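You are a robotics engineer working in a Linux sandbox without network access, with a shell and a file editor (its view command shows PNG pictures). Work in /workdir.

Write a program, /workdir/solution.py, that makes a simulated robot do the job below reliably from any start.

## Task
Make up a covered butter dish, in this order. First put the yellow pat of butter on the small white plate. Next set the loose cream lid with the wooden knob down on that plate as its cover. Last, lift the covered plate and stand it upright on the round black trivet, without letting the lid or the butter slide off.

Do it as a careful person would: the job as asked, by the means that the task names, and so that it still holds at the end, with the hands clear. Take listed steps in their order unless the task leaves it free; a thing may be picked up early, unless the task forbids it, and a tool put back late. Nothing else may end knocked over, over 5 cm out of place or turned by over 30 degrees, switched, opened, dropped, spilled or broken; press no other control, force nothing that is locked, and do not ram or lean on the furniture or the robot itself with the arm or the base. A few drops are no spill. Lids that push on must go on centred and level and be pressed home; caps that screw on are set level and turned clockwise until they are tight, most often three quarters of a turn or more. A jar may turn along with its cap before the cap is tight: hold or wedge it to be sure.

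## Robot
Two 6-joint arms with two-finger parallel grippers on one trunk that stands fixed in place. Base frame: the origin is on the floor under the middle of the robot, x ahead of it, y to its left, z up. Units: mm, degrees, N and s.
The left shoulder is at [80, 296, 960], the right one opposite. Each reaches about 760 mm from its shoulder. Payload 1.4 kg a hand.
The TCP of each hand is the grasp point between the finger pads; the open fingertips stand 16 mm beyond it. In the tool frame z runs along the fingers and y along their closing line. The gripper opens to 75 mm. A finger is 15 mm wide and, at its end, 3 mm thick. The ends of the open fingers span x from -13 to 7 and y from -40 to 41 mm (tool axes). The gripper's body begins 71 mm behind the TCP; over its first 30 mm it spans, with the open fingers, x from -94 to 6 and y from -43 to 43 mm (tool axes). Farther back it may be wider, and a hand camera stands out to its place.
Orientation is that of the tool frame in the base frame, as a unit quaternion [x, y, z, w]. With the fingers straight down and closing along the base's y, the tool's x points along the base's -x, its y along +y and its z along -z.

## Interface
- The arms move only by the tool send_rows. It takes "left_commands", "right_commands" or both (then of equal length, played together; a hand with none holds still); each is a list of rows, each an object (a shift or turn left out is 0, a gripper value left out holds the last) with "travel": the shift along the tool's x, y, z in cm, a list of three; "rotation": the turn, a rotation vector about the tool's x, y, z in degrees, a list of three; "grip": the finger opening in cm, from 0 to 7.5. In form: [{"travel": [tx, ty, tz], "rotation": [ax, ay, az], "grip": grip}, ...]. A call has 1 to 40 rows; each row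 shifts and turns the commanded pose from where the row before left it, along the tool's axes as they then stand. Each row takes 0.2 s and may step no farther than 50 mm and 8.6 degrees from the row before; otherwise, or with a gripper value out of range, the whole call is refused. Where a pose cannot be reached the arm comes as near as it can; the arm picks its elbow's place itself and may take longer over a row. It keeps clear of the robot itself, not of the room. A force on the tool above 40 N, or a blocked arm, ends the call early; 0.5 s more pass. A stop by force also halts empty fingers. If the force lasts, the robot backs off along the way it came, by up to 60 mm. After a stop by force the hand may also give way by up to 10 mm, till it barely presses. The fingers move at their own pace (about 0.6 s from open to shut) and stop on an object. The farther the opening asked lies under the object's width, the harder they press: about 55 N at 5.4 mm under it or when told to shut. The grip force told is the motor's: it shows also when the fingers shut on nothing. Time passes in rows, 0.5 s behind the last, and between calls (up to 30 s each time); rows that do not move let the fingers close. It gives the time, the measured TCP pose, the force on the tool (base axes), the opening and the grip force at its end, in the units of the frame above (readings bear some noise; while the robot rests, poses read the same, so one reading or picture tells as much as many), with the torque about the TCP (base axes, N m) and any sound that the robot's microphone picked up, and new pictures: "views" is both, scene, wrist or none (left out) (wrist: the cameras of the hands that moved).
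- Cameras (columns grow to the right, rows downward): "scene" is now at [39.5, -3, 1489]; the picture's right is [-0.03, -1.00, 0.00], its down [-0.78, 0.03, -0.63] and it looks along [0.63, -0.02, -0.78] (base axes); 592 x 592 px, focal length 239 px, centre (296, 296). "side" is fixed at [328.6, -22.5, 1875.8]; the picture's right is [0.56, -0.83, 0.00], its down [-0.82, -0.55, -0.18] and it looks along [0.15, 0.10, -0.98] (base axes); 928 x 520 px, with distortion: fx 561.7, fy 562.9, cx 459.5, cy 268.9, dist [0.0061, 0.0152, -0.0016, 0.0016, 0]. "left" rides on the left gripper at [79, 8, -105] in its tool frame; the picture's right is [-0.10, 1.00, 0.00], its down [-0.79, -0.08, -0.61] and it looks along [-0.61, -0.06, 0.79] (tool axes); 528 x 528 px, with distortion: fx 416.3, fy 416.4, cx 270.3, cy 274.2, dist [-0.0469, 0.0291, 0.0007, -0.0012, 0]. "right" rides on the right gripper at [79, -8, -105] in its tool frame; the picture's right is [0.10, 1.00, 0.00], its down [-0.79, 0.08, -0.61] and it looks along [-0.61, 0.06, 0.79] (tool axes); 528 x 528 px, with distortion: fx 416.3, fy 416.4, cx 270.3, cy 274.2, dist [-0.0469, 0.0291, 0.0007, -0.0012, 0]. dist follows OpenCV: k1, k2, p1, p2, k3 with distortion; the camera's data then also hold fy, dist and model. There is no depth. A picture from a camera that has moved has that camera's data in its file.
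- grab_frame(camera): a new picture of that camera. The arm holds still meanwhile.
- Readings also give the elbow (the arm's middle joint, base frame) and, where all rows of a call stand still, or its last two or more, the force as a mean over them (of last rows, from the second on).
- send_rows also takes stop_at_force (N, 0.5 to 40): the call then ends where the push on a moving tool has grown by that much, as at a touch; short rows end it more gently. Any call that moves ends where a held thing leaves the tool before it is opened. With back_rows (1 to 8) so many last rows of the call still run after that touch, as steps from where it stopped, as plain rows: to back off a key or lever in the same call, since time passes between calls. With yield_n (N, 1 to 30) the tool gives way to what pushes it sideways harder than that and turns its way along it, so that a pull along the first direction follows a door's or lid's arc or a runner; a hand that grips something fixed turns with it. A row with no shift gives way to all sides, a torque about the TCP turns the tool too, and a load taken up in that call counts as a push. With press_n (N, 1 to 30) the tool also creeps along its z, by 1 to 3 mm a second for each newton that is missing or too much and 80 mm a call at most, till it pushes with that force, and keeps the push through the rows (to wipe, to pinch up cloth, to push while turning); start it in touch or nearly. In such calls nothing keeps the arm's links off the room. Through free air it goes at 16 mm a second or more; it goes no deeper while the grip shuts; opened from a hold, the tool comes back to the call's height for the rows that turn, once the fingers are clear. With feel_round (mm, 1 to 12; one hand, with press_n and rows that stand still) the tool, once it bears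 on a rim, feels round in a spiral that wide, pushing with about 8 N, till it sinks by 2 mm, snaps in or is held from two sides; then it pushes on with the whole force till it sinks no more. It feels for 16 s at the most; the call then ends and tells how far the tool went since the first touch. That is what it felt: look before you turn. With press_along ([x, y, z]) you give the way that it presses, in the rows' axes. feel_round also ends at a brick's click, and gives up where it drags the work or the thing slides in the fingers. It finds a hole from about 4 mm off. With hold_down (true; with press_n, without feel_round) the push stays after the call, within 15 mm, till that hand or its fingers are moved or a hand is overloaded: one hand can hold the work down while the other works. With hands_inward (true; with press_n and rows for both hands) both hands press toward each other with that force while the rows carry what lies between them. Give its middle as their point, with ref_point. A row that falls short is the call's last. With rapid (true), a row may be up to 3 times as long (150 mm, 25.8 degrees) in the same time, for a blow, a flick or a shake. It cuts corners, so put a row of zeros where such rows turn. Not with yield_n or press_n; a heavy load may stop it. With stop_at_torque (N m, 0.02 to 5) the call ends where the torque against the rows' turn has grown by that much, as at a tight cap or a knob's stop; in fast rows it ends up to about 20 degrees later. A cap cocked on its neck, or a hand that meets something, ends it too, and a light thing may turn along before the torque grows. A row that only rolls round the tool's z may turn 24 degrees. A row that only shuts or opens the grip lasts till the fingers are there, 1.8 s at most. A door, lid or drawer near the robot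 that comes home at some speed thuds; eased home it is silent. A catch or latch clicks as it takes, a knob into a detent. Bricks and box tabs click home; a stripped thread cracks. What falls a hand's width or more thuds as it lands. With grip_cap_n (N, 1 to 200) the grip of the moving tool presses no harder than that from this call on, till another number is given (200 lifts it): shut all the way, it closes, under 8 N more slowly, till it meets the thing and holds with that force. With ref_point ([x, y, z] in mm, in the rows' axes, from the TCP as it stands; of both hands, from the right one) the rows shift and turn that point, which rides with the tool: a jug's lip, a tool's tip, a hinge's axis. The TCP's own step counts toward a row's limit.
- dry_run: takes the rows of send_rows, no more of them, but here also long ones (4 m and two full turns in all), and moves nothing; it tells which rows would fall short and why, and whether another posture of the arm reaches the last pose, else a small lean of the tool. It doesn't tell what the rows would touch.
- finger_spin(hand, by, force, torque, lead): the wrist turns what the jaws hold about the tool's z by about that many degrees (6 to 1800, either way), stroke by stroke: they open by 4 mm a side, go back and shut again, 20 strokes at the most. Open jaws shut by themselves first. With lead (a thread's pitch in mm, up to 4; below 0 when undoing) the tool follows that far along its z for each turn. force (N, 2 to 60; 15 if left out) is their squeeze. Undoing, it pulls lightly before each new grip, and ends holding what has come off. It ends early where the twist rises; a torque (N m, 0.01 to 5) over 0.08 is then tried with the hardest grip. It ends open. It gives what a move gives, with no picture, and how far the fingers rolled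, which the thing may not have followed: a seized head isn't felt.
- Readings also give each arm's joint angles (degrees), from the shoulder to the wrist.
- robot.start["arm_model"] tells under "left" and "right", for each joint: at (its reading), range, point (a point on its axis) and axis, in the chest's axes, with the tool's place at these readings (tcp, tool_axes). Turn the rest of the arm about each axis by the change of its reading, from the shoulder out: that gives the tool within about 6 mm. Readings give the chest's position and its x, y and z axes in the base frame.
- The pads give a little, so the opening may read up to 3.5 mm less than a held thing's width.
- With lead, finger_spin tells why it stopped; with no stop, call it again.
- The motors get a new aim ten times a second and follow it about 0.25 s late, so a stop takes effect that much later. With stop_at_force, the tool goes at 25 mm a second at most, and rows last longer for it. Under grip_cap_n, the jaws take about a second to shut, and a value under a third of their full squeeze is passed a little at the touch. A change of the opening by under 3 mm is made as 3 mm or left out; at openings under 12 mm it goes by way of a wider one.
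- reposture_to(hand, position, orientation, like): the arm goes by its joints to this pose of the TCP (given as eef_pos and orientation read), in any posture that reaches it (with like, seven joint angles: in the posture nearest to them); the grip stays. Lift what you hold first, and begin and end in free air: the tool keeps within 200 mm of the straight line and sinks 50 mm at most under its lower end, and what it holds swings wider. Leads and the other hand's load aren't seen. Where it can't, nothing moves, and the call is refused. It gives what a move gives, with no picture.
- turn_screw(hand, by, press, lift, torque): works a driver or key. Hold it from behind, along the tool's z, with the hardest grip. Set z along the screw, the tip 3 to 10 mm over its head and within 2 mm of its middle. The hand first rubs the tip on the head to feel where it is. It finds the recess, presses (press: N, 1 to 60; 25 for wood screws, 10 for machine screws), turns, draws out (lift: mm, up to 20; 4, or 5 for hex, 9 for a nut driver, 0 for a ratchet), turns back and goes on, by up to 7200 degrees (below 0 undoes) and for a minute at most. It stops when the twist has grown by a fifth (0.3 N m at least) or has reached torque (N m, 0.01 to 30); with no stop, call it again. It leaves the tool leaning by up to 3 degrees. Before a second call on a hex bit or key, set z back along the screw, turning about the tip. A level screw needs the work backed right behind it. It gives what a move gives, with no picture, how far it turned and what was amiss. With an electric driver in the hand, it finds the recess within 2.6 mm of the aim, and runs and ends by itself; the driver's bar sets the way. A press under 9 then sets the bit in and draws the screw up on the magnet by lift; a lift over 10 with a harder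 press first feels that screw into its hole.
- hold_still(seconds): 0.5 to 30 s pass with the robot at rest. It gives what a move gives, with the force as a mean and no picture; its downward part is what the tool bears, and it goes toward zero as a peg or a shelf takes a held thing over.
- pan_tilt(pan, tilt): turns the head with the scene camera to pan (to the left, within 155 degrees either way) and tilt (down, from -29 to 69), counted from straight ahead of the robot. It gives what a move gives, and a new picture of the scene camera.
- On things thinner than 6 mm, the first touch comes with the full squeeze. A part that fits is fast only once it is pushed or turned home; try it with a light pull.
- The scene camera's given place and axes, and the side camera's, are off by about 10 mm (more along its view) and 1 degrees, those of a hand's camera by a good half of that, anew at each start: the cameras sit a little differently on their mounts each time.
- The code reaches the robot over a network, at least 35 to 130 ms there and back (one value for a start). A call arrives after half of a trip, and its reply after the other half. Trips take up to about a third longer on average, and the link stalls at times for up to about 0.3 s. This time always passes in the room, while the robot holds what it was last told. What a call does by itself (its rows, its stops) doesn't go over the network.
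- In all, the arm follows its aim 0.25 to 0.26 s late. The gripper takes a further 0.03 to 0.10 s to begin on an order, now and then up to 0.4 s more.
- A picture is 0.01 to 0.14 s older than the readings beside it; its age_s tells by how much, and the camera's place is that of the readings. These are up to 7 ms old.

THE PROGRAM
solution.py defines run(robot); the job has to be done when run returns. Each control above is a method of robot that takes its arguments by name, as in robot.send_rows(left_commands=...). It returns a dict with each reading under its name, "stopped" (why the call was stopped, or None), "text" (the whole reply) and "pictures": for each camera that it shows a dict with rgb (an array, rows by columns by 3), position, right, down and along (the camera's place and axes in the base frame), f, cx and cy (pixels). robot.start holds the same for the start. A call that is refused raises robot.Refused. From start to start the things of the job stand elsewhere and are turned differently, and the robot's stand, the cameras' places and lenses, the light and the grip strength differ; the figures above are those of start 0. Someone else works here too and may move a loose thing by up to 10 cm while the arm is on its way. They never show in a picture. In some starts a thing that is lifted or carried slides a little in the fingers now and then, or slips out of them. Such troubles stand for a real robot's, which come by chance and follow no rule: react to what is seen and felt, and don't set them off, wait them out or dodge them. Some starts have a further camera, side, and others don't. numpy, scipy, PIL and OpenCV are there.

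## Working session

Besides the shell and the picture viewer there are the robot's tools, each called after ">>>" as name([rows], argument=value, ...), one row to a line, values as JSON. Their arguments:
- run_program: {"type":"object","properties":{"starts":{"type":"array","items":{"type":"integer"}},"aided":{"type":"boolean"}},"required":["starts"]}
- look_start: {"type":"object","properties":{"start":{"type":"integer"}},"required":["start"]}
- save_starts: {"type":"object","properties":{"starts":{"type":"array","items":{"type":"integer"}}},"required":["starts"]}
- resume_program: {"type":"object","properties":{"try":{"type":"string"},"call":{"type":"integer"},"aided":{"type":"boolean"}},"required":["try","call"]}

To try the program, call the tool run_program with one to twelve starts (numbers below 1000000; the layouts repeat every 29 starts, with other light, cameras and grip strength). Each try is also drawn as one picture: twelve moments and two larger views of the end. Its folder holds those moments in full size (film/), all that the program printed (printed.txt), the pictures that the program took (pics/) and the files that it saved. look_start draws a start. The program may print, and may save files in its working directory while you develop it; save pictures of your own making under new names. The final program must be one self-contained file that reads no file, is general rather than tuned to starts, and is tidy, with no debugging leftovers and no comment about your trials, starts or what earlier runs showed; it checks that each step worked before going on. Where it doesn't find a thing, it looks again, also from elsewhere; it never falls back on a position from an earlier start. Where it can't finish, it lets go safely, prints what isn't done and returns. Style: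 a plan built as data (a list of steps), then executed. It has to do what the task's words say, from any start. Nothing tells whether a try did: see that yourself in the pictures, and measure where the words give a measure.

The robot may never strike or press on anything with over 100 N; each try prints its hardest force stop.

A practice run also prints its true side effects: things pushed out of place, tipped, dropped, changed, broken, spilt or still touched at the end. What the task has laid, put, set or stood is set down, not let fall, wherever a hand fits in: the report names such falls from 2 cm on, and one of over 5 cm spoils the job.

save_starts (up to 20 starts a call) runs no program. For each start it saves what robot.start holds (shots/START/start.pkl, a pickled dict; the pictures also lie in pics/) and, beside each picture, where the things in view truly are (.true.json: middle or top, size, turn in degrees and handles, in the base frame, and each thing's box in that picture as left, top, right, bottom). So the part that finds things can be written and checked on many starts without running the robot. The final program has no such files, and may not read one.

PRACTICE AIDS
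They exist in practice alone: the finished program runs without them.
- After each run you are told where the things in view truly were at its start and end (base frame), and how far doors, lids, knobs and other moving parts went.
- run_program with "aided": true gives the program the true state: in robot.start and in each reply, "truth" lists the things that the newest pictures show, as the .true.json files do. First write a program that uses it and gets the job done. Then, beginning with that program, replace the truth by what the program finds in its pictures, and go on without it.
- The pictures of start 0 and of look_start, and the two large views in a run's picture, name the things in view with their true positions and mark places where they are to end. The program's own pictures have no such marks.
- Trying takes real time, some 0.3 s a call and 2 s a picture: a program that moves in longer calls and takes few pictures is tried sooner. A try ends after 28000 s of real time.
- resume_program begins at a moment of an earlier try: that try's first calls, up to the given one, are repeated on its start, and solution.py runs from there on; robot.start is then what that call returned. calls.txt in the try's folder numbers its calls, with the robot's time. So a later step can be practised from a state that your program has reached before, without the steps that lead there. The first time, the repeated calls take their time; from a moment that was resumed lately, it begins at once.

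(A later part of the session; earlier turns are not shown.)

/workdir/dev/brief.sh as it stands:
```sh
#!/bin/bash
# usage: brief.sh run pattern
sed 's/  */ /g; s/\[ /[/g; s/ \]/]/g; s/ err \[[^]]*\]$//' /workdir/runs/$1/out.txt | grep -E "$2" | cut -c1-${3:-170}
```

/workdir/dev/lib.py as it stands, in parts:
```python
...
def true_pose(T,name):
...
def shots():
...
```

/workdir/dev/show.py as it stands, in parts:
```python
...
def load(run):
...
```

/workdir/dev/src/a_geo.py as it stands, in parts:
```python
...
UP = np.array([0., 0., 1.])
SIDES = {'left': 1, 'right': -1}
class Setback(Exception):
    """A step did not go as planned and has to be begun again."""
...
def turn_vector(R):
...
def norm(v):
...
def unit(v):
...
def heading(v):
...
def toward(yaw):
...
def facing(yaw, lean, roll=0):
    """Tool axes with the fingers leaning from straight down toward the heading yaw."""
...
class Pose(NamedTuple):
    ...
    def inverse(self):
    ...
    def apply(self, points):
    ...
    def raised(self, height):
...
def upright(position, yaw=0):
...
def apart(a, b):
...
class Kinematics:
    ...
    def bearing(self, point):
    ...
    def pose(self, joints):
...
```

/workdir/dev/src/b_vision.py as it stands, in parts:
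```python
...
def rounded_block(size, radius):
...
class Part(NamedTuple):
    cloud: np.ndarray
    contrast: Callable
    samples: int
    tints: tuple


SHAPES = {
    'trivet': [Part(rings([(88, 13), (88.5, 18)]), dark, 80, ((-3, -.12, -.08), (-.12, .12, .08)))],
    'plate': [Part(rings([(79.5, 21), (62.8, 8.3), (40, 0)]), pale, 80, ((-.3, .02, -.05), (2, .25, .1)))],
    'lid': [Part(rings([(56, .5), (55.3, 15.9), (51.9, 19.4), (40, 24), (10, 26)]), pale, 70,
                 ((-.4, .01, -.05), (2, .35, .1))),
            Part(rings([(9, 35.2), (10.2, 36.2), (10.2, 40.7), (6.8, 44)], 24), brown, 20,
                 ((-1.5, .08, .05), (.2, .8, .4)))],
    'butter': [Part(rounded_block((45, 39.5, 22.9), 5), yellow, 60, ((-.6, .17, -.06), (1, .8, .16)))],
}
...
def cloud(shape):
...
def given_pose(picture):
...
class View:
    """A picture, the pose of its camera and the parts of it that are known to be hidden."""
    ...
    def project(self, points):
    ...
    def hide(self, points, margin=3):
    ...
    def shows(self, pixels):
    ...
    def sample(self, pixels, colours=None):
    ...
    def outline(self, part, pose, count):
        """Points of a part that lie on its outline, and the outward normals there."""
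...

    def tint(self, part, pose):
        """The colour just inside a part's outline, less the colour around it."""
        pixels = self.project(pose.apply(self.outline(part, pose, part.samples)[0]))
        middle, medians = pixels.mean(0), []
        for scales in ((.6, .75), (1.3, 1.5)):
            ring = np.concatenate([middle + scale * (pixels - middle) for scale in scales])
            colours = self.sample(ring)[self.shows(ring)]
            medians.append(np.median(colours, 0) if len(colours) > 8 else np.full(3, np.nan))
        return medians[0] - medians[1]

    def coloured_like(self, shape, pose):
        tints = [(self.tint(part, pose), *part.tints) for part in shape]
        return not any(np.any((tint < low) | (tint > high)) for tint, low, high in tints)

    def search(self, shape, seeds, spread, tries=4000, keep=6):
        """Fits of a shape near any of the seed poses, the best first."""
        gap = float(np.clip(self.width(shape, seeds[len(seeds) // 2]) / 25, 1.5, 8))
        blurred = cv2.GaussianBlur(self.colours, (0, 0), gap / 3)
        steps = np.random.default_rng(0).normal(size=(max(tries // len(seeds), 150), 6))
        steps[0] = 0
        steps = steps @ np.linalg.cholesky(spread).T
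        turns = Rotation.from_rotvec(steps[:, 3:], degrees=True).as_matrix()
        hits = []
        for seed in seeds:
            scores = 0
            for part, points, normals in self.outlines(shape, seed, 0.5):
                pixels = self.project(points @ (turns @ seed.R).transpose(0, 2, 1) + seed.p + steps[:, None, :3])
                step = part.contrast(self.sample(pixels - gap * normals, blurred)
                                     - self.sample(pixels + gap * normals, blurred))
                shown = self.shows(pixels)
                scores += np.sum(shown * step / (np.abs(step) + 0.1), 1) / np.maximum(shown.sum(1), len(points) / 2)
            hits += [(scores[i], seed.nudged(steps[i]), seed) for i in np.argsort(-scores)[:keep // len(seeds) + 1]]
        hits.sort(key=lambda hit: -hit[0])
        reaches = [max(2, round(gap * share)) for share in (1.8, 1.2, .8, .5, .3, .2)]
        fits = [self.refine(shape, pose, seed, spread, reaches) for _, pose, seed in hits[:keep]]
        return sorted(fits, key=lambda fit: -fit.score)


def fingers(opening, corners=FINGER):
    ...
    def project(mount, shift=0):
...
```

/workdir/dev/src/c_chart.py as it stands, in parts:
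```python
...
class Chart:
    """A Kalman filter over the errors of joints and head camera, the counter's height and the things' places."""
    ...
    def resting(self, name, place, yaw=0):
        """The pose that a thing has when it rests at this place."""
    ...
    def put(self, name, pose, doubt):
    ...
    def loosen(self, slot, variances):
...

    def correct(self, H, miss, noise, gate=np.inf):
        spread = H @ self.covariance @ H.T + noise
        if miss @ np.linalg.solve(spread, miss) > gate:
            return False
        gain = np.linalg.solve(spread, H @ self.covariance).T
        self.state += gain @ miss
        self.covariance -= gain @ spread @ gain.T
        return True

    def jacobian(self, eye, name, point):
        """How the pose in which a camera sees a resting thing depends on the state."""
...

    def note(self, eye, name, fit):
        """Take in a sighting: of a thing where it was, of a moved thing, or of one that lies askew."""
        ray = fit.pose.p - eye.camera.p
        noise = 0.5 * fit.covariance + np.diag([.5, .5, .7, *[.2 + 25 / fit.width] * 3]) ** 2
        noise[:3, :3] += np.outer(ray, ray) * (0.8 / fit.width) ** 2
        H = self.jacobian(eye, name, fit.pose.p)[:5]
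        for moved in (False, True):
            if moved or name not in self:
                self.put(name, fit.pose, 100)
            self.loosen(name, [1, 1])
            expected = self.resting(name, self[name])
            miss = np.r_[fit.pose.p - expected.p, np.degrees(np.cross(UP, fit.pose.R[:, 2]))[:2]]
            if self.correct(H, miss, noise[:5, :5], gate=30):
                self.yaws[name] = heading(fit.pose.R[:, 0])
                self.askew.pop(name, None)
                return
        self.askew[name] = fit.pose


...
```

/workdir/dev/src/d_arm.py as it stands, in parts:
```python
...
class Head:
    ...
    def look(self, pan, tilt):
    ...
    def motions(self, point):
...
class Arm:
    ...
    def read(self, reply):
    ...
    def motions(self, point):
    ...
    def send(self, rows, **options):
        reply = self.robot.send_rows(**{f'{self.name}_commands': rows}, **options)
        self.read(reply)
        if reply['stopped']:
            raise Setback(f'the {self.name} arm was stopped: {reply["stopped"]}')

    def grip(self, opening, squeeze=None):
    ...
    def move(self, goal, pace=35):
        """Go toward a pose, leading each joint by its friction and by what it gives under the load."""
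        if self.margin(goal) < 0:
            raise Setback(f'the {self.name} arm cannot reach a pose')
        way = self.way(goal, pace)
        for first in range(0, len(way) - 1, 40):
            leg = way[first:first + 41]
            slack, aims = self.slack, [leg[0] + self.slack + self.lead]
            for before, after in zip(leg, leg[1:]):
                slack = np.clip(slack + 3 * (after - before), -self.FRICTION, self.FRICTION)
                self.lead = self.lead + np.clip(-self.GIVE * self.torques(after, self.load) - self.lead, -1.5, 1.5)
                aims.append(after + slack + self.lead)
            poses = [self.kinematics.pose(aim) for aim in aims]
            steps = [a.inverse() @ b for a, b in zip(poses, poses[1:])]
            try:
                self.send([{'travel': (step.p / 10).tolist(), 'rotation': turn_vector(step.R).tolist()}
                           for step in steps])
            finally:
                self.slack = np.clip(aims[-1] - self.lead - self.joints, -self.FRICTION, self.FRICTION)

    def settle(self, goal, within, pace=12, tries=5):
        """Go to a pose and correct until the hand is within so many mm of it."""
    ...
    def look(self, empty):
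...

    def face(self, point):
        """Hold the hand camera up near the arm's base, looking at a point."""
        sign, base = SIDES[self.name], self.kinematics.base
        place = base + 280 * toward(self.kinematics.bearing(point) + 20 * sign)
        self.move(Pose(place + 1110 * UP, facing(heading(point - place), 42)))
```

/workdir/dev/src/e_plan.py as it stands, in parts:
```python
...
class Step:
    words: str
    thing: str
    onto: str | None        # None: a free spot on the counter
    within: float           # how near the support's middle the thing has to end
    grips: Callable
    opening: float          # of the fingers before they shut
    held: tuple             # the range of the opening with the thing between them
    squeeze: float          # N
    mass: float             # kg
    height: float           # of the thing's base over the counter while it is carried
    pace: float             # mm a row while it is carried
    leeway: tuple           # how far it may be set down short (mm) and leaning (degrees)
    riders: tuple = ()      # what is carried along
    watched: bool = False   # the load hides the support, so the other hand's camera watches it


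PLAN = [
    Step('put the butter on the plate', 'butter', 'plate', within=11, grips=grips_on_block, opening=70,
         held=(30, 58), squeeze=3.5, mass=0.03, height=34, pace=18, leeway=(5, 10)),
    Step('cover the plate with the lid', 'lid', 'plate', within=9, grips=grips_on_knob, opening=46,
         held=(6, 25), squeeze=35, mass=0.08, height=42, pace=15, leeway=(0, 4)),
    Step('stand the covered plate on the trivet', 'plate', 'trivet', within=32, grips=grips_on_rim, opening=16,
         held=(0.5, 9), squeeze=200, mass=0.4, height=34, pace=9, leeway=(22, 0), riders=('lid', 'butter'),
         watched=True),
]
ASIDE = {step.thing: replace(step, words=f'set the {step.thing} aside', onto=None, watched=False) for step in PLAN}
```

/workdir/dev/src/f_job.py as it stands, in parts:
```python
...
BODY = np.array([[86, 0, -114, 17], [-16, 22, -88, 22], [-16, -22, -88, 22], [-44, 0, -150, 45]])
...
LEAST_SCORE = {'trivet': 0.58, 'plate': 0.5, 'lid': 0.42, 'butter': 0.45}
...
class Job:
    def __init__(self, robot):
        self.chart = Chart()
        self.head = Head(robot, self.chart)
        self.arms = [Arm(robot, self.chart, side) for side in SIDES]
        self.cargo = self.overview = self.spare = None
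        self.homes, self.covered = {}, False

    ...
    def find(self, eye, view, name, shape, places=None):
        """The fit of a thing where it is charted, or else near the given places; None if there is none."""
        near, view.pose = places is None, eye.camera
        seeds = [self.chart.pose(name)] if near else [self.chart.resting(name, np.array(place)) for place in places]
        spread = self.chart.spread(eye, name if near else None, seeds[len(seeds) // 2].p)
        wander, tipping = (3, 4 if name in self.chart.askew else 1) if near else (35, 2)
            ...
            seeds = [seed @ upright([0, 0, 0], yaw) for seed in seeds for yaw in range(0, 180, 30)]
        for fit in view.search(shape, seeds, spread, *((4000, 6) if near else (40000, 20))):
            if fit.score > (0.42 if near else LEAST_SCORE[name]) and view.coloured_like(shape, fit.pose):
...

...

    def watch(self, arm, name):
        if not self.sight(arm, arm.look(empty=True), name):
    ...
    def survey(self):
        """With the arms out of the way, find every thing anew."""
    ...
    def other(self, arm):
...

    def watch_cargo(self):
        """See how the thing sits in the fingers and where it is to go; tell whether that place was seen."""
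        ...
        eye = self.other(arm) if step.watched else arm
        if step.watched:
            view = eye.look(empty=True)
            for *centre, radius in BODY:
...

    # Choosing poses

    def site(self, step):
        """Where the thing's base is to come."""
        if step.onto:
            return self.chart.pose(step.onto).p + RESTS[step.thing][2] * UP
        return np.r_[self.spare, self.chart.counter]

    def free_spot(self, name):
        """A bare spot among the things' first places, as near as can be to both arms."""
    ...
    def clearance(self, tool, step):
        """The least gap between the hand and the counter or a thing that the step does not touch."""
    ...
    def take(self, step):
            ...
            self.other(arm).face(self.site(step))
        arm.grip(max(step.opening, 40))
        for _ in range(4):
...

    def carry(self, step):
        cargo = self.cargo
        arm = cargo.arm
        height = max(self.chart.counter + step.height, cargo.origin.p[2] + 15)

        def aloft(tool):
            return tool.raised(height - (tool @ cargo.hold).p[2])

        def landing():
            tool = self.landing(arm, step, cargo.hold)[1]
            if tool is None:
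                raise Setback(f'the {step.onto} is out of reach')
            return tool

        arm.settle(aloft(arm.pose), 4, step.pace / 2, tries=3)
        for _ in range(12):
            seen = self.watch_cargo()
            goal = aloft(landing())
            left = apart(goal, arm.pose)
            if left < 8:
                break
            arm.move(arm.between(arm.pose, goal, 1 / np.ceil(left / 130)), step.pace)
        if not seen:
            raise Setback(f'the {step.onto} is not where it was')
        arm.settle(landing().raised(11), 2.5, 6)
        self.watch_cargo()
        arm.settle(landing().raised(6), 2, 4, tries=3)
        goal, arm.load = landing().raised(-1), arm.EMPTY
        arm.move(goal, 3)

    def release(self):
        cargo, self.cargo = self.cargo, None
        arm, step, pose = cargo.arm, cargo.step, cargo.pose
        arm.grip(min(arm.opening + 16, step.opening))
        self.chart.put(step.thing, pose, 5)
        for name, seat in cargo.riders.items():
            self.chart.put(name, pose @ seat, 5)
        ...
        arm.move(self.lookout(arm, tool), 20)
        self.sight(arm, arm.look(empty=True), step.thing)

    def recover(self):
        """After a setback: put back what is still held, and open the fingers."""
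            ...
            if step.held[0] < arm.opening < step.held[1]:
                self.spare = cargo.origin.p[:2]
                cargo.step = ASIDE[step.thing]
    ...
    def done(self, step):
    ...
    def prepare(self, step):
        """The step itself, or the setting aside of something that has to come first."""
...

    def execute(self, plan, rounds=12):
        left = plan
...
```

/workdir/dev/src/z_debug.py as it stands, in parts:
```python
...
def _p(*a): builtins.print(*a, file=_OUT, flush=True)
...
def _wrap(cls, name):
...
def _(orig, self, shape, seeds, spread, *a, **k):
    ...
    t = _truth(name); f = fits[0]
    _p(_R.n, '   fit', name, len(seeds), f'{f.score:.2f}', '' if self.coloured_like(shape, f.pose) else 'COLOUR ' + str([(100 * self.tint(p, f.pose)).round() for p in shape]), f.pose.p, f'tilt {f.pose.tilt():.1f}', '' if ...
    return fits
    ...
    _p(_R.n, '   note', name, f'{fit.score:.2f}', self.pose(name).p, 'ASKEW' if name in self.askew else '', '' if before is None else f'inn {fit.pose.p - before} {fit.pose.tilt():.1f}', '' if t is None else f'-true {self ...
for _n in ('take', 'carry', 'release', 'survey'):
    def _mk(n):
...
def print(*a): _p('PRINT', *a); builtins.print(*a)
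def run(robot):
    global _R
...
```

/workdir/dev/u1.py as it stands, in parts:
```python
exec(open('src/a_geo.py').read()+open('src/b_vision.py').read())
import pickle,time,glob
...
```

```bash
cd /workdir/dev; python show.py 3 480 009_start5 123 217 72 009_start8 74 142 5; ./brief.sh 009_start2 '^(6[0-6]|9[0-6]|14[2-9]) +' 170
```

```text
60 grip (0, 35) 20.5 34.0 t 84.2
60 == carry ['cover the plate with the lid']
61 !! [('stopped', 'stopped in row 8 (left hand): the held thing left the tool; the commanded pose is now the measured one')]
61 move l [524 323 999] by [0 0 42] err [1.2 -0. -7.1] 0.0 F [-4. 0.3 -0.9] w 0.0 m35
63 grip (46,) 46.2 0.2 t 89.8
64 move l [511 322 1024] by [-15 -1 32] err [-1.7 0.7 -5.1] 0.8 F [0.7 0.2 -1.8] w 46.2 m33
64 == survey []
65 move l [238 461 1030] by [-109 284 12] err [-0.1 -0.3 2.1] 0.5 F [0.8 -0.6 0.2] w 46.2 m43
66 fit lid 96 0.87 [531.5 326.6 905.6] tilt 0.4 -true [-6.5 8.6 -4.4]
66 fit butter 576 0.71 [460.9 148.2 912.8] tilt 0.4 -true [-7.1 6.2 -3.2]
66 fit plate 96 0.91 [456.6 146.7 913.1] tilt 0.6 -true [-13.4 4.7 3.1]
66 fit trivet 96 0.89 [776.4 63.3 916.6] tilt 0.3 -true [-23.6 6.3 6.6]
66 note trivet 0.89 [781.7 64. 912.4] inn [-5.4 -0.7 4.2] 0.3 -true [-18.3 7. 2.4]
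66 note plate 0.91 [457.1 146.8 912.5] inn [0.1 0. 0.4] 0.6 -true [-12.9 4.8 2.5]
66 note lid 0.87 [525.8 322.9 912.4] -true [-12.2 4.9 2.4]
66 note butter 0.71 [456.1 147.3 918.4] inn [5.6 0.2 -5.7] 0.4 -true [-11.9 5.3 2.4]
66 grasp left [521.6 323. 958.3] lean 25 skew 0 m47 clear 84 cpu 0.0
66 == take ['cover the plate with the lid']
66 grasp left [521.6 323. 958.3] lean 25 skew 0 m47 clear 84 cpu 0.0
90 move l [457 147 968] by [0 1 -7] err [-0.6 -0. 1.3] 0.1 F [7.3 -0.2 3.7] w 20.5 m58
90 == release []
91 grip (36.5,) 36.5 0.1 t 127.5
92 move l [443 152 1001] by [-15 0 32] err [0.1 0.3 -2.9] 0.0 F [0.7 0.6 -1.5] w 36.5 m55
93 move l [413 164 1084] by [-32 0 86] err [-0.1 0.3 0.3] 0.2 F [0.1 -0.6 -1.7] w 36.5 m38
94 fit lid 1 0.87 [457.3 148.3 924.2] tilt 0.7 -true [-10.7 7.3 0.2]
94 note lid 0.87 [458.1 147.7 925.3] inn [0.7 1.1 -0.7] 0.7 -true [-9.9 6.7 1.3]
94 == survey []
95 move l [238 461 1030] by [69 337 -55] err [-0.3 -0.3 1.4] 0.7 F [2.7 -0.4 2.3] w 36.5 m43
96 fit lid 96 0.85 [465.1 149.1 914.9] tilt 1.1 -true [-2.9 8.1 -8.1]
96 fit butter 576 0.53 [853.1 556.4 917.3] tilt 0.3 -true [385.1 414.4 1.3]
96 fit plate 96 0.90 [456.6 146.9 911.5] tilt 0.1 -true [-13.4 4.9 1.5]
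96 fit trivet 96 0.89 [776.3 63.5 916.4] tilt 0.2 -true [-23.7 6.5 6.4]
96 note trivet 0.89 [781.4 64.1 912.4] inn [-5.4 -0.5 4.1] 0.2 -true [-18.6 7.1 2.4]
96 note plate 0.90 [456.4 146.7 912.4] inn [-0. 0.2 -1.1] 0.1 -true [-13.6 4.7 2.4]
96 note lid 0.85 [457.8 146.7 925.2] inn [7.6 1.4 -10.6] 1.1 -true [-10.2 5.7 2.2]
96 note butter 0.53 [860.4 561.4 912.2] inn [397. 409.5 -0.9] 0.3 -true [392.4 419.4 -3.8]
96 grasp left [452.9 148.6 969.9] lean 40 skew 0 m79 clear 23 cpu 0.1
96 == take ['set the lid aside']
96 grasp left [452.9 148.6 969.9] lean 40 skew 0 m79 clear 23 cpu 0.1
142 grip (0, 35) 20.5 34.4 t 199.5
142 == carry ['cover the plate with the lid']
143 move l [507 -16 998] by [0 0 40] err [2.4 -0.1 -1.6] 0.2 F [-6.8 0.1 -2.1] w 20.5 m33
144 fit lid 1 0.76 [509.4 -18.7 950.5] tilt 0.3 -true [-9.6 5.3 2.5]
144 fit plate 1 0.00 [457.8 146.8 912.3] tilt 0.0 -true [-12.2 4.8 2.3]
144 fit plate 9 0.23 COLOUR [array([2., -1., -0.], dtype=float32)] [511.7 -61.4 919.3] tilt 0.7 -true [41.7 -203.4 9.3]
144 hold [28.5 -0.4 35.4] up [-36.8 0.2 -43.9] at [509.4 -18.7 950.5] tilt 0.3 (0) -true [-9.6 5.3 2.5] False
145 move l [490 70 998] by [-58 68 2] err [0.4 -2.8 -8.9] 1.3 F [5.9 -0.2 1.4] w 20.5 m56
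146 fit lid 1 0.79 [488.6 67.1 943.5] tilt 1.2 -true [-10.4 7.1 1.5]
146 fit plate 1 0.00 [457.8 146.8 912.3] tilt 0.0 -true [-12.2 4.8 2.3]
146 fit plate 9 0.52 COLOUR [array([-54., -0., -0.], dtype=float32)] [632.1 46.9 921.] tilt 1.1 -true [162.1 -95.1 11.]
146 hold [28.7 -0.4 35.2] up [-36.9 0.3 -43.8] at [488.6 67.1 943.5] tilt 1.2 (1) -true [-10.4 7.1 1.5] False
147 move l [457 147 1000] by [-58 63 11] err [0.3 0.8 1.5] 0.3 F [0.8 -1. -1.6] w 20.5 m73
148 fit lid 1 0.61 [458.7 147.2 955.9] tilt 0.4 -true [-11.3 6.2 -0.1]
148 fit plate 1 0.29 [456.3 149.7 909.4] tilt 0.4 -true [-13.7 7.7 -0.6]
148 fit plate 9 0.42 COLOUR [array([-12., -0., 0.], dtype=float32)] [613.7 161.5 919.2] tilt 0.8 -true [143.7 19.5 9.2]
148 hold [28.5 -0.5 35.3] up [-36.8 0.2 -43.9] at [458.7 147.2 955.9] tilt 0.4 (0) -true [-11.3 6.2 -0.1] False
149 == carry ['set the lid aside']
```

View /workdir/pics/m.png

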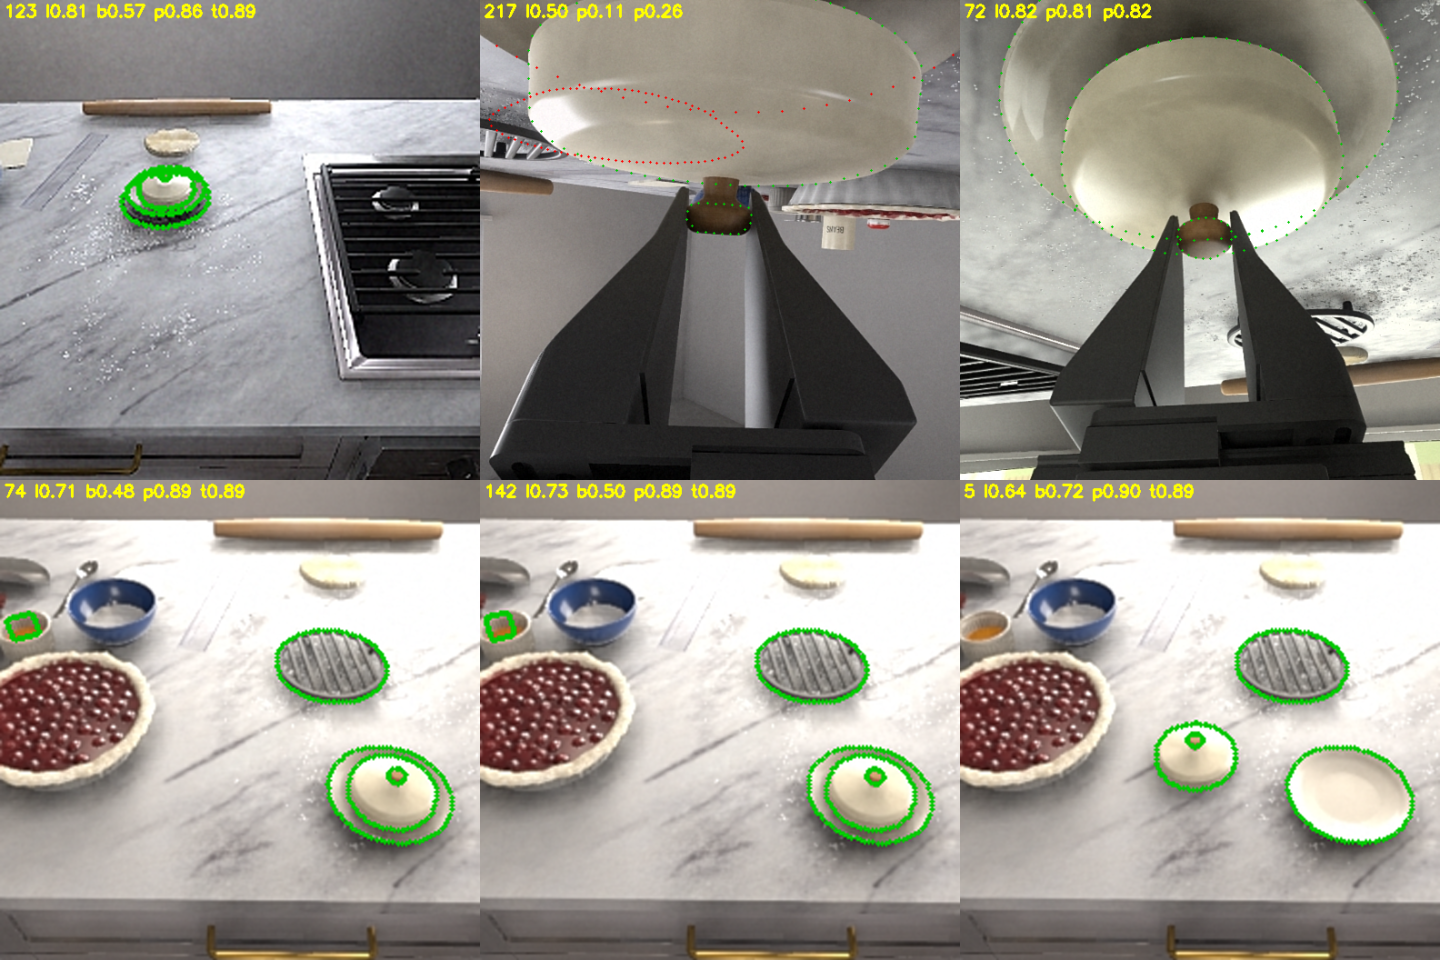

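```bash
cd /workdir/dev; cat > v1.py <<'EOF'
from lib import *
from show import load
from multiprocessing import Pool
def cands(view,name,hide=None):
    ch=Chart()
    places=[p for p in product(range(360,880,85),range(-595,600,85)) if min(norm(np.array(p)-b) for b in ([80,296],[80,-296]))<820]
    seeds=[upright([*p,910]) for p in places]
    spread=np.diag([8,8,12,1,1,1.])**2+np.diag([35,35,6,2,2,12])**2
    seeds=[s@upright([0,0,0],y) for s in seeds for y in range(0,180,30)]
    return view.search(SHAPES[name],seeds,spread,40000,20)
def feat(view,pose):
    part=SHAPES['butter'][0]
    px=view.project(pose.apply(view.outline(part,pose,60)[0])); m=px.mean(0)
    inner=view.sample(np.concatenate([m+s*(px-m) for s in (.3,.6)])); outer=view.sample(np.concatenate([m+s*(px-m) for s in (1.5,1.9)]))
    d=inner-np.median(outer,0)
    return np.r_[view.tint(part,pose),np.percentile(d[:,1],10),np.percentile(d[:,2],90),np.percentile(np.abs(outer-np.median(outer,0))[:,1],80)]
def job(a):
    tag,pic,tp=a
    v=View(pic,given_pose(pic)); out=[]
    fits=cands(v,'butter')
    for f in fits:
        ok=tp is not None and norm(f.pose.p-tp)<45
        out.append((tag,ok,f.score,f.pose.p,feat(v,f.pose),v.coloured_like(SHAPES['butter'],f.pose)))
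    if tp is not None:
        for o in out:
            if o[1]: v.hide(o[3]+cloud(SHAPES['butter'])*1.3,2); break
        for f in cands(v,'butter'):
            if norm(f.pose.p-tp)>45: out.append((tag,False,f.score,f.pose.p,feat(v,f.pose),v.coloured_like(SHAPES['butter'],f.pose)))
    return out
if __name__=='__main__':
    A=[(n,st['pictures']['scene'],getattr(true_pose(T,'butter'),'p',None)) for n,st,T in shots()]
    for run in ('009_start2','009_start5','009_start8'):
        st,calls,se=load(run)
        for n,c in calls.items():
            if c[2]=='pan_tilt' and n<200:
                T={x['name']:x for x in c[4]['truth']}
                A.append((f'{run[-1]}@{n}',c[4]['pictures']['scene'],getattr(true_pose(T,'butter'),'p',None)))
    R=Pool(8).map(job,A)
    for out in R:
        t=[o for o in out if o[1]][:1]; f=sorted([o for o in out if not o[1] and o[5]],key=lambda o:-o[2])[:1]
        print(out[0][0].ljust(6),*[f"{'T' if o[1] else 'F'} {o[2]:.2f} {o[3][:2].astype(int)} {(100*o[4]).round().astype(int)}".ljust(52) for o in t+f])
EOF
nproc; time python v1.py
```

```text
2
0      T 0.79 [ 556 -197] [ 3 39 10 39 12  1]               F 0.47 [797 418] [63 33 13 32 14 30]                
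1      T 0.82 [ 531 -176] [ 8 41 10 42 12  1]               F 0.49 [844 410] [50 29 11 27 12 28]                
2      T 0.82 [ 533 -108] [12 40 10 40 12  1]               F 0.54 [843 562] [61 38 16 37 19 21]                
3      T 0.77 [ 461 -149] [-7 40 11 41 11  1]               F 0.53 [816 486] [38 35 15 33 16 30]                
4      T 0.77 [491 -54] [ 4 38  9 37 13  1]                 F 0.55 [793 484] [51 36 15 35 16 27]                
5      T 0.81 [636  12] [-8 33  9 28 11  1]                
6      T 0.84 [ 470 -157] [ 1 43 11 43 12  2]               F 0.47 [810 552] [60 29 13 10 15 31]                
7      T 0.68 [ 588 -217] [ 5 34  8 33 11  1]               F 0.48 [792 394] [59 25 10 18  9 25]                
8      T 0.74 [ 543 -373] [10 39  9 38 13  1]               F 0.49 [914 209] [32 29 12 25 12 28]                
9      T 0.85 [ 400 -214] [ 0 43 11 42 11  1]               F 0.46 [874 378] [33 28 11 22 10 25]                
10     T 0.78 [ 669 -357] [ 9 34  9 34 12  1]               F 0.43 [897 218] [25 33 15 16 13 27]                
11     T 0.83 [ 462 -259] [10 38 10 39 11  1]               F 0.44 [813 414] [54 34 14 30 13 28]                
12     T 0.68 [ 567 -186] [-1 35  9 33 12  1]               F 0.57 [863 418] [39 29 14 30 17 26]                
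13     T 0.84 [ 500 -145] [15 42 10 43 12  1]               F 0.52 [818 565] [75 34 14 34 16 20]                
14     T 0.83 [582 -93] [21 36  9 37 11  1]                
15     T 0.76 [ 521 -141] [15 38  9 37 10  1]               F 0.54 [926 482] [64 34 14 35 16 21]                
16     T 0.72 [632 -42] [-8 35  9 31 11  1]                 F 0.55 [907 515] [43 33 14 34 18 20]                
17     T 0.71 [ 612 -260] [-6 35  9 35 11  1]               F 0.54 [869 337] [69 32 13 32 14 18]                
18     T 0.83 [514 -77] [15 38 10 39 11  1]                
19     T 0.82 [ 429 -411] [18 43 10 43 14  4]               F 0.52 [866 284] [56 36 16 28 14 28]                
2@5    T 0.81 [ 531 -106] [13 40 10 40 12  1]               F 0.50 [827 558] [64 37 16 37 18 17]                
2@45   T 0.73 [469 158] [-5 34  8 31  8  2]                 F 0.52 [841 567] [58 37 15 37 18 18]                
2@66   T 0.72 [469 158] [-5 34  8 31  9  2]                 F 0.53 [842 567] [59 37 16 36 18 17]                
2@96   F 0.52 [843 567] [57 37 16 37 18 19]                
2@128  T 0.72 [469 158] [-4 33  7 31  8  2]                 F 0.50 [839 568] [66 36 16 37 19 17]                
2@166  T 0.73 [469 158] [-5 34  7 31  8  2]                 F 0.49 [839 568] [64 36 15 37 19 18]                
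5@2    T 0.77 [629  11] [-8 34  9 30 10  1]                 F 0.56 [843 588] [39 33 14 33 18 19]                
5@45   T 0.74 [434 180] [ 2 32  6 32  8  2]                 F 0.54 [838 584] [36 33 15 32 18 19]                
5@80   F 0.46 [851 579] [24 32 16 28 19 24]                
5@123  F 0.55 [837 585] [42 35 15 34 19 18]                
5@162  F 0.54 [845 587] [35 33 16 33 18 19]                
5@197  T 0.65 [471 141] [-7 31  6 31  8  2]                 F 0.54 [837 586] [39 32 14 32 18 17]                
8@5    T 0.68 [ 540 -371] [ 9 35  5 34 13  1]               F 0.47 [900 257] [57 24  9 25 11 25]                
8@39   T 0.69 [ 509 -195] [-11  30   6  29   9   1]         F 0.46 [900 258] [57 24  9 25 12 25]                
8@74   F 0.46 [900 249] [58 26 10 24 10 22]                
8@108  T 0.70 [ 510 -195] [-10  30   6  29   9   1]         F 0.46 [899 257] [58 25 10 26 12 26]                
8@142  F 0.46 [900 257] [58 23  9 24 12 25]                
8@176  T 0.67 [ 512 -194] [-9 30  6 29  9  1]               F 0.47 [900 257] [57 24  9 25 12 25]                
real	0m27.599s
user	0m52.857s
sys	0m0.772s
```

```bash
cd /workdir/dev; python show.py 3 480 009_start5 85 95 104 105 114 120; ./brief.sh 009_start5 '^(99|10[0-9]|11[0-9]) +(move|grip)' 170
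```

```text
99 grip (0, 200) 2.2 58.7 t 137.2
100 move l [350 209 962] by [0 0 36] err [1.2 0.4 1.7] 0.6 F [-2.4 -1.7 -6.9] w 2.2 m49
103 move l [468 190 964] by [117 12 1] err [-0.7 -1.6 -3.2] 0.4 F [-6.8 -1.1 -3.9] w 2.2 m92
106 move l [586 179 963] by [118 18 2] err [0.9 -1.2 -0.7] 0.5 F [-4.9 -0.5 -3.7] w 2.2 m84
109 move l [709 180 963] by [120 24 0] err [-0.1 0.2 -1.4] 0.4 F [-10.6 -1.6 -4.2] w 2.2 m46
112 move l [707 180 960] by [-2 -1 -2] err [0.4 0.7 0.5] 0.7 F [-6.2 -0.1 -3.2] w 2.2 m44
115 move l [711 182 953] by [3 2 -8] err [0.2 0.8 -0.6] 0.9 F [-1.3 -0.4 -1.2] w 2.2 m46
116 move l [711 182 946] by [-2 -1 -10] err [-0.5 -1.4 -4.3] 0.4 F [5. 0.1 2.5] w 2.2 m47
117 grip (16,) 16.1 0.0 t 164.3
118 move l [681 187 960] by [-30 0 18] err [-1.8 0.6 -11.7] 1.5 F [9.9 0.1 -0.7] w 16.1 m57
119 move l [617 199 1013] by [-63 0 65] err [-0.6 1.3 2.8] 0.6 F [0.1 -0.2 -0.2] w 16.1 m72
```

View /workdir/pics/m.png

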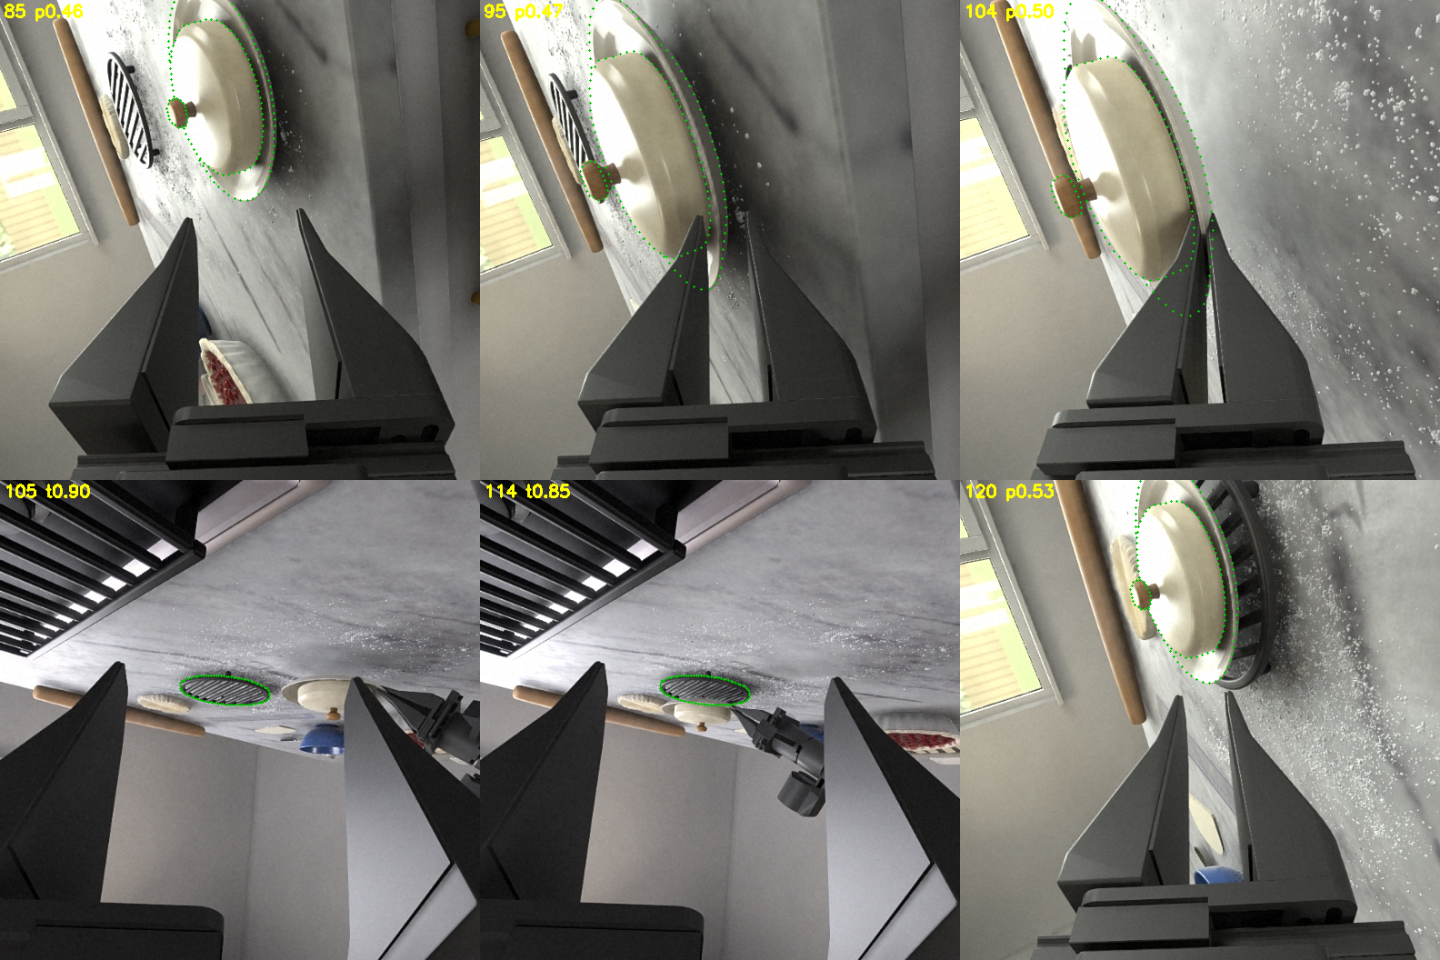

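```bash
cd /workdir/dev; cp -r src src_009; python - <<'EOF'
import re
def sub(path, old, new):
    s=open(path).read(); assert s.count(old)==1,(path,old,s.count(old)); open(path,'w').write(s.replace(old,new))
V='src/b_vision.py'
sub(V,"""    samples: int
    tints: tuple
""","""    samples: int
    tints: tuple        # the least and the most that its colour differs from the colour around it
    motley: float = 1   # how uneven the yellowness around it may be
""")
sub(V,"((-.3, .02, -.05), (2, .25, .1))","((-.8, .02, -.05), (2, .25, .1))")
sub(V,"((-.4, .01, -.05), (2, .35, .1))","((-.8, .01, -.05), (2, .35, .1))")
sub(V,"((-.6, .17, -.06), (1, .8, .16)))]","((-.8, .17, -.06), (1, .8, .16)), .1)]")
s=open(V).read()
a=s.index("    def tint(self"); b=s.index("    def search(self")
s=s[:a]+'''    def tint(self, part, pose):
        """The colour inside a part's outline less that around it, and how uneven the latter is."""
        pixels = self.project(pose.apply(self.outline(part, pose, part.samples)[0]))
        middle, samples = pixels.mean(0), []
        for scales in ((.6, .75), (1.3, 1.5)):
            ring = np.concatenate([middle + scale * (pixels - middle) for scale in scales])
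            samples.append(self.sample(ring)[self.shows(ring)])
        if min(map(len, samples)) < 9:
            return np.mean(part.tints, 0), 0
        inside, around = (np.median(colours, 0) for colours in samples)
        return inside - around, np.percentile(np.abs(samples[1] - around)[:, 1], 75)

    def coloured_like(self, shape, pose):
        tints = [(part, *self.tint(part, pose)) for part in shape]
        return all(np.all(np.clip(tint, *part.tints) == tint) and motley < part.motley for part, tint, motley in tints)

'''+s[b:]
open(V,'w').write(s)

C='src/c_chart.py'
s=open(C).read()
a=s.index("    def note(self")
s=s[:a]+'''    @staticmethod
    def noise(eye, fit):
        ray = fit.pose.p - eye.camera.p
        noise = 0.5 * fit.covariance + np.diag([.5, .5, .7, *[.2 + 25 / fit.width] * 3]) ** 2
        noise[:3, :3] += np.outer(ray, ray) * (0.8 / fit.width) ** 2
        return noise

    def note(self, eye, name, fit):
        """Take in a sighting: of a thing where it was, of a moved thing, or of one that lies askew."""
        H, noise = self.jacobian(eye, name, fit.pose.p)[:5], self.noise(eye, fit)[:5, :5]
        for moved in (False, True):
            if moved or name not in self:
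                self.put(name, fit.pose, 100)
            self.loosen(name, [1, 1])
            expected = self.resting(name, self[name])
            miss = np.r_[fit.pose.p - expected.p, np.degrees(np.cross(UP, fit.pose.R[:, 2]))[:2]]
            if self.correct(H, miss, noise):
                self.yaws[name] = heading(fit.pose.R[:, 0])
                self.askew.pop(name, None)
                return
        self.askew[name] = fit.pose

    def note_held(self, eye, arm, expected, fit):
        """Take in a sighting of what another arm holds."""
        H = np.zeros((3, len(self.state)))
        H[:, self.SLOTS[arm.name]] = arm.motions(expected.p)[:3]
        H[:, self.SLOTS[eye.name]] = -eye.motions(expected.p)[:3]
        self.correct(H, fit.pose.p - expected.p, 2 * self.noise(eye, fit)[:3, :3] + np.eye(3))
'''
s=s.replace("def correct(self, H, miss, noise, gate=np.inf):","def correct(self, H, miss, noise):\n        \"\"\"Take in a measurement, unless it is too far off to be believed.\"\"\"").replace("> gate:","> 30:")
open(C,'w').write(s)

A='src/d_arm.py'
sub(A,"""        if reply['stopped']:
""","""        if reply['stopped']:
            self.slack = self.lead = np.zeros(6)
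""")
sub(A,"""            try:
                self.send([{'travel': (step.p / 10).tolist(), 'rotation': turn_vector(step.R).tolist()}
                           for step in steps])
            finally:
                self.slack = np.clip(aims[-1] - self.lead - self.joints, -self.FRICTION, self.FRICTION)
""","""            self.send([{'travel': (step.p / 10).tolist(), 'rotation': turn_vector(step.R).tolist()} for step in steps])
            self.slack = np.clip(aims[-1] - self.lead - self.joints, -self.FRICTION, self.FRICTION)
""")
s=open(A).read()
a=s.index("    def face(self")
s=s[:a]+'''    def face(self, point, source):
        """Look at a point from near the arm's base, clear of the other arm's way there from a source."""
        base = self.kinematics.base
        lanes = np.linspace(base * [1, -1, 0], [point, source], 12)
        for aside in range(20, 70, 10):
            place = base + 260 * toward(self.kinematics.bearing(point) + aside * SIDES[self.name]) + 1110 * UP
            if norm((lanes - place)[..., :2]).min() > 270:
                break
        lean = np.degrees(np.arctan2(norm((point - place)[:2]) + 120, 230)) - 23
        self.move(Pose(place, facing(heading(point - place), lean)))
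'''
open(A,'w').write(s)

P='src/e_plan.py'
sub(P,"    watched: bool = False   # the load hides the support, so the other hand's camera watches it\n","")
sub(P,"""riders=('lid', 'butter'),
         watched=True),""","""riders=('lid', 'butter')),""")
sub(P,", watched=False","")

J='src/f_job.py'
s=open(J).read()
def between(a,b,new):
    global s
    i=s.index(a); j=s.index(b,i); s=s[:i]+new+s[j:]
between("        for fit in view.search(shape, seeds","    def watch(self",'''        sure = np.trace(spread[:3, :3]) < 15 ** 2
        for fit in view.search(shape, seeds, spread, *((4000, 6) if sure else (40000, 20))):
            if fit.score > 0.38 if sure else fit.score > LEAST_SCORE[name] and view.coloured_like(shape, fit.pose):
                return fit
        return None

    def sight(self, eye, view, name, moved=True):
        """Find a charted thing again; it may have been moved, along with what stands on it."""
        shape, riders = self.shape(name), self.riders(name)
        around = self.chart[name] + list(product((-80, 0, 80), repeat=2))
        fit = self.find(eye, view, name, shape) or moved and self.find(eye, view, name, shape, around)
        if fit:
            before = self.chart[name].copy()
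            self.chart.note(eye, name, fit)
            if norm(self.chart[name] - before) > 12:
                for rider, seat in riders.items():
                    self.chart.put(rider, self.chart.pose(name) @ seat, 4)
        return bool(fit)

''')
between("    def watch_cargo(self","    # Choosing poses",'''    def post_watcher(self, eye, step):
        """Have the idle hand's camera face the place where the thing is to go, and get its bearings."""
        eye.grip(75)
        eye.face(self.site(step), self.chart.pose(step.thing).p)
        view = eye.look(empty=True)
        for name in sorted(('trivet', 'plate', 'lid'), key=lambda name: name == step.onto):
            self.sight(eye, view, name, moved=name == step.onto)

    def watch_cargo(self):
        """See how the thing sits in the fingers and where it is to go; tell whether that place was seen."""
        cargo = self.cargo
        arm, step, eye = cargo.arm, cargo.step, self.other(cargo.arm)
        near = arm.look(empty=False)
        spread = np.diag([4., 4, 4, 4, 4, 12 if step.thing == 'butter' else 2]) ** 2
        fit = near.search(cargo.shape, [cargo.pose], spread)[0]
        if fit.score > 0.38:
            cargo.hold = arm.pose.inverse() @ fit.pose
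        if not step.held[0] < arm.opening < step.held[1]:
            raise Setback(f'the {step.thing} is not in the fingers')
        if not step.onto:
            return True
        far = eye.look(empty=True)
        for *centre, radius in BODY:
            far.hide(arm.pose.apply(centre) + radius * unit(rounded_block((2, 2, 2), 1) - UP))
        for finger in fingers(arm.opening):
            far.hide(arm.pose.apply(finger), 1)
        if apart(cargo.pose, self.chart.pose(step.onto)) < 170:
            fit = far.search(cargo.shape, [cargo.pose], np.diag([7., 7, 7, 2, 2, 2]) ** 2)[0]
            if fit.score > 0.45:
                self.chart.note_held(eye, arm, cargo.pose, fit)
        for view, camera in ((far, eye.camera), (near, arm.camera)):
            view.pose = camera
            view.hide(cargo.pose.apply(cloud(cargo.shape)))
        return self.sight(eye, far, step.onto) | self.sight(arm, near, step.onto, moved=False)

''')
between("        if step.onto:\n            return self.chart.pose(step.onto).p","    def free_spot",'''        return self.chart.resting(step.thing, self.chart[step.onto] if step.onto else self.spare).p

''')
between("        if step.watched:\n            self.other(arm).grip","        arm.grip(max(step",'''        if step.onto:
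            self.post_watcher(self.other(arm), step)
''')
between("    def carry(self","    def release(self",'''    def carry(self, step):
        cargo = self.cargo
        arm = cargo.arm

        def aloft(tool, height):
            return tool.raised(self.chart.counter + height - (tool @ cargo.hold).p[2])

        def landing():
            tool = self.landing(arm, step, cargo.hold)[1]
            if tool is None:
                raise Setback(f'the place for the {step.thing} is out of reach')
            return tool

        way = [arm.between(arm.pose, landing(), share) for share in np.linspace(0, 1, 12)]
        lowest = max(step.height, cargo.origin.p[2] - self.chart.counter + 15)
        height = next((height for height in lowest + np.arange(0, 32, 8)
                       if min(self.clearance(aloft(tool, height), step) for tool in way) > 14), lowest)
        arm.settle(aloft(arm.pose, height), 4, step.pace / 2, tries=3)
        for _ in range(12):
            seen = self.watch_cargo()
            goal = aloft(landing(), height)
            left = apart(goal, arm.pose)
            if left < 8:
                break
            arm.move(arm.between(arm.pose, goal, 1 / np.ceil(left / 130)), step.pace)
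        if not seen:
            raise Setback(f'the {step.onto} is not where it was')
        arm.settle(landing().raised(11), 2.5, 6)
        self.watch_cargo()
        if apart(landing(), arm.pose) > 15:
            raise Setback(f'the {step.onto} has been moved')
        arm.settle(landing().raised(6), 2, 4, tries=3)
        goal, arm.load = landing().raised(-1), arm.EMPTY
        arm.move(goal, 3)

''')
s=s.replace("""        self.sight(arm, arm.look(empty=True), step.thing)
""","""        view = arm.look(empty=True)
        for name in filter(None, (step.thing, step.onto)):
            self.sight(arm, view, name, moved=False)
""")
s=s.replace("self.spare = cargo.origin.p[:2]","self.spare = (cargo.origin if step.onto else cargo.pose).p[:2]")
s=s.replace("        self.chart = Chart()\n","        self.robot, self.chart = robot, Chart()\n")
between("    def execute(self","def run(robot)",'''    def execute(self, plan, rounds=14):
        """Look, do the first step that is not yet done, and look again."""
        left = plan
        for spare_rounds in reversed(range(rounds)):
            try:
                self.recover()
                self.survey()
                left = [step for step in plan if not self.done(step)]
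                if not left or spare_rounds < 2:
                    break
                step = self.prepare(left[0])
                self.take(step)
                self.covered = self.covered or step is PLAN[1]
                self.carry(step)
                self.release()
            except (Setback, self.robot.Refused) as setback:
                print('Setback:', setback)
        print('Not done: ' + '; '.join(step.words for step in left) if left else 'The covered dish is on the trivet.')


''')
open(J,'w').write(s)

D='src/z_debug.py'
sub(D,"str([(100 * self.tint(p, f.pose)).round() for p in shape])","' '.join(str((100 * np.r_[self.tint(p, f.pose)]).round().astype(int)) for p in shape)")
sub(D,"for _n in ('take',","""@_wrap(Chart, 'note_held')
def _(orig, self, eye, arm, expected, fit):
    a = arm.pose.p; orig(self, eye, arm, expected, fit)
    _p(_R.n, '   held', f'{fit.score:.2f}', 'inn', fit.pose.p - expected.p, 'shift', arm.pose.p - a)
for _n in ('take',""")
EOF
grep -n "def swings" -A3 src/*.py; sed -n 1,12p src/d_arm.py; tail -5 src/c_chart.py; cat u4.py
```

```text
# ---------------------------------------------------------------- head and arms

class Head:
    name = 'scene'

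    def __init__(self, robot, chart):
        self.robot, self.chart = robot, chart
        self.given = given_pose(robot.start['pictures'][self.name])

    @property
    def camera(self):
        error = self.chart[self.name]
        """Take in a sighting of what another arm holds."""
        H = np.zeros((3, len(self.state)))
        H[:, self.SLOTS[arm.name]] = arm.motions(expected.p)[:3]
        H[:, self.SLOTS[eye.name]] = -eye.motions(expected.p)[:3]
        self.correct(H, fit.pose.p - expected.p, 2 * self.noise(eye, fit)[:3, :3] + np.eye(3))
from lib import *
class Fake:
    def __init__(s,st): s.start=st
for n,st,T in shots():
    job=Job(Fake(st)); P={k:true_pose(T,k) for k in SHAPES}
    for k in SHAPES:
        if P[k] is not None: job.chart.put(k,P[k],1)
    out=n.ljust(3)
    for step in PLAN:
        if P[step.thing] is None: out+=' | ---'; continue
        t=time.time()
        try:
            arm,tool=job.grasp(step,job.arms); hold=tool.inverse()@job.chart.pose(step.thing); c,l=job.landing(arm,step,hold)
            f=lambda x:f'{180-x.tilt():.0f}/{wrap(heading(x.R[:,2])-arm.kinematics.bearing(x.p)):+.0f} m{arm.margin(x):.0f} c{job.clearance(x,step):.0f}'
            out+=f' | {arm.name[0]} {f(tool)} > {f(l)} d{apart(l@hold,job.chart.pose(step.onto)):.0f}'.ljust(50)
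        except Setback as e: out+=' | '+str(e)
        job.chart.put(step.thing,job.chart.pose(step.onto),1)
    print(out,round(time.time()-t,1))
```

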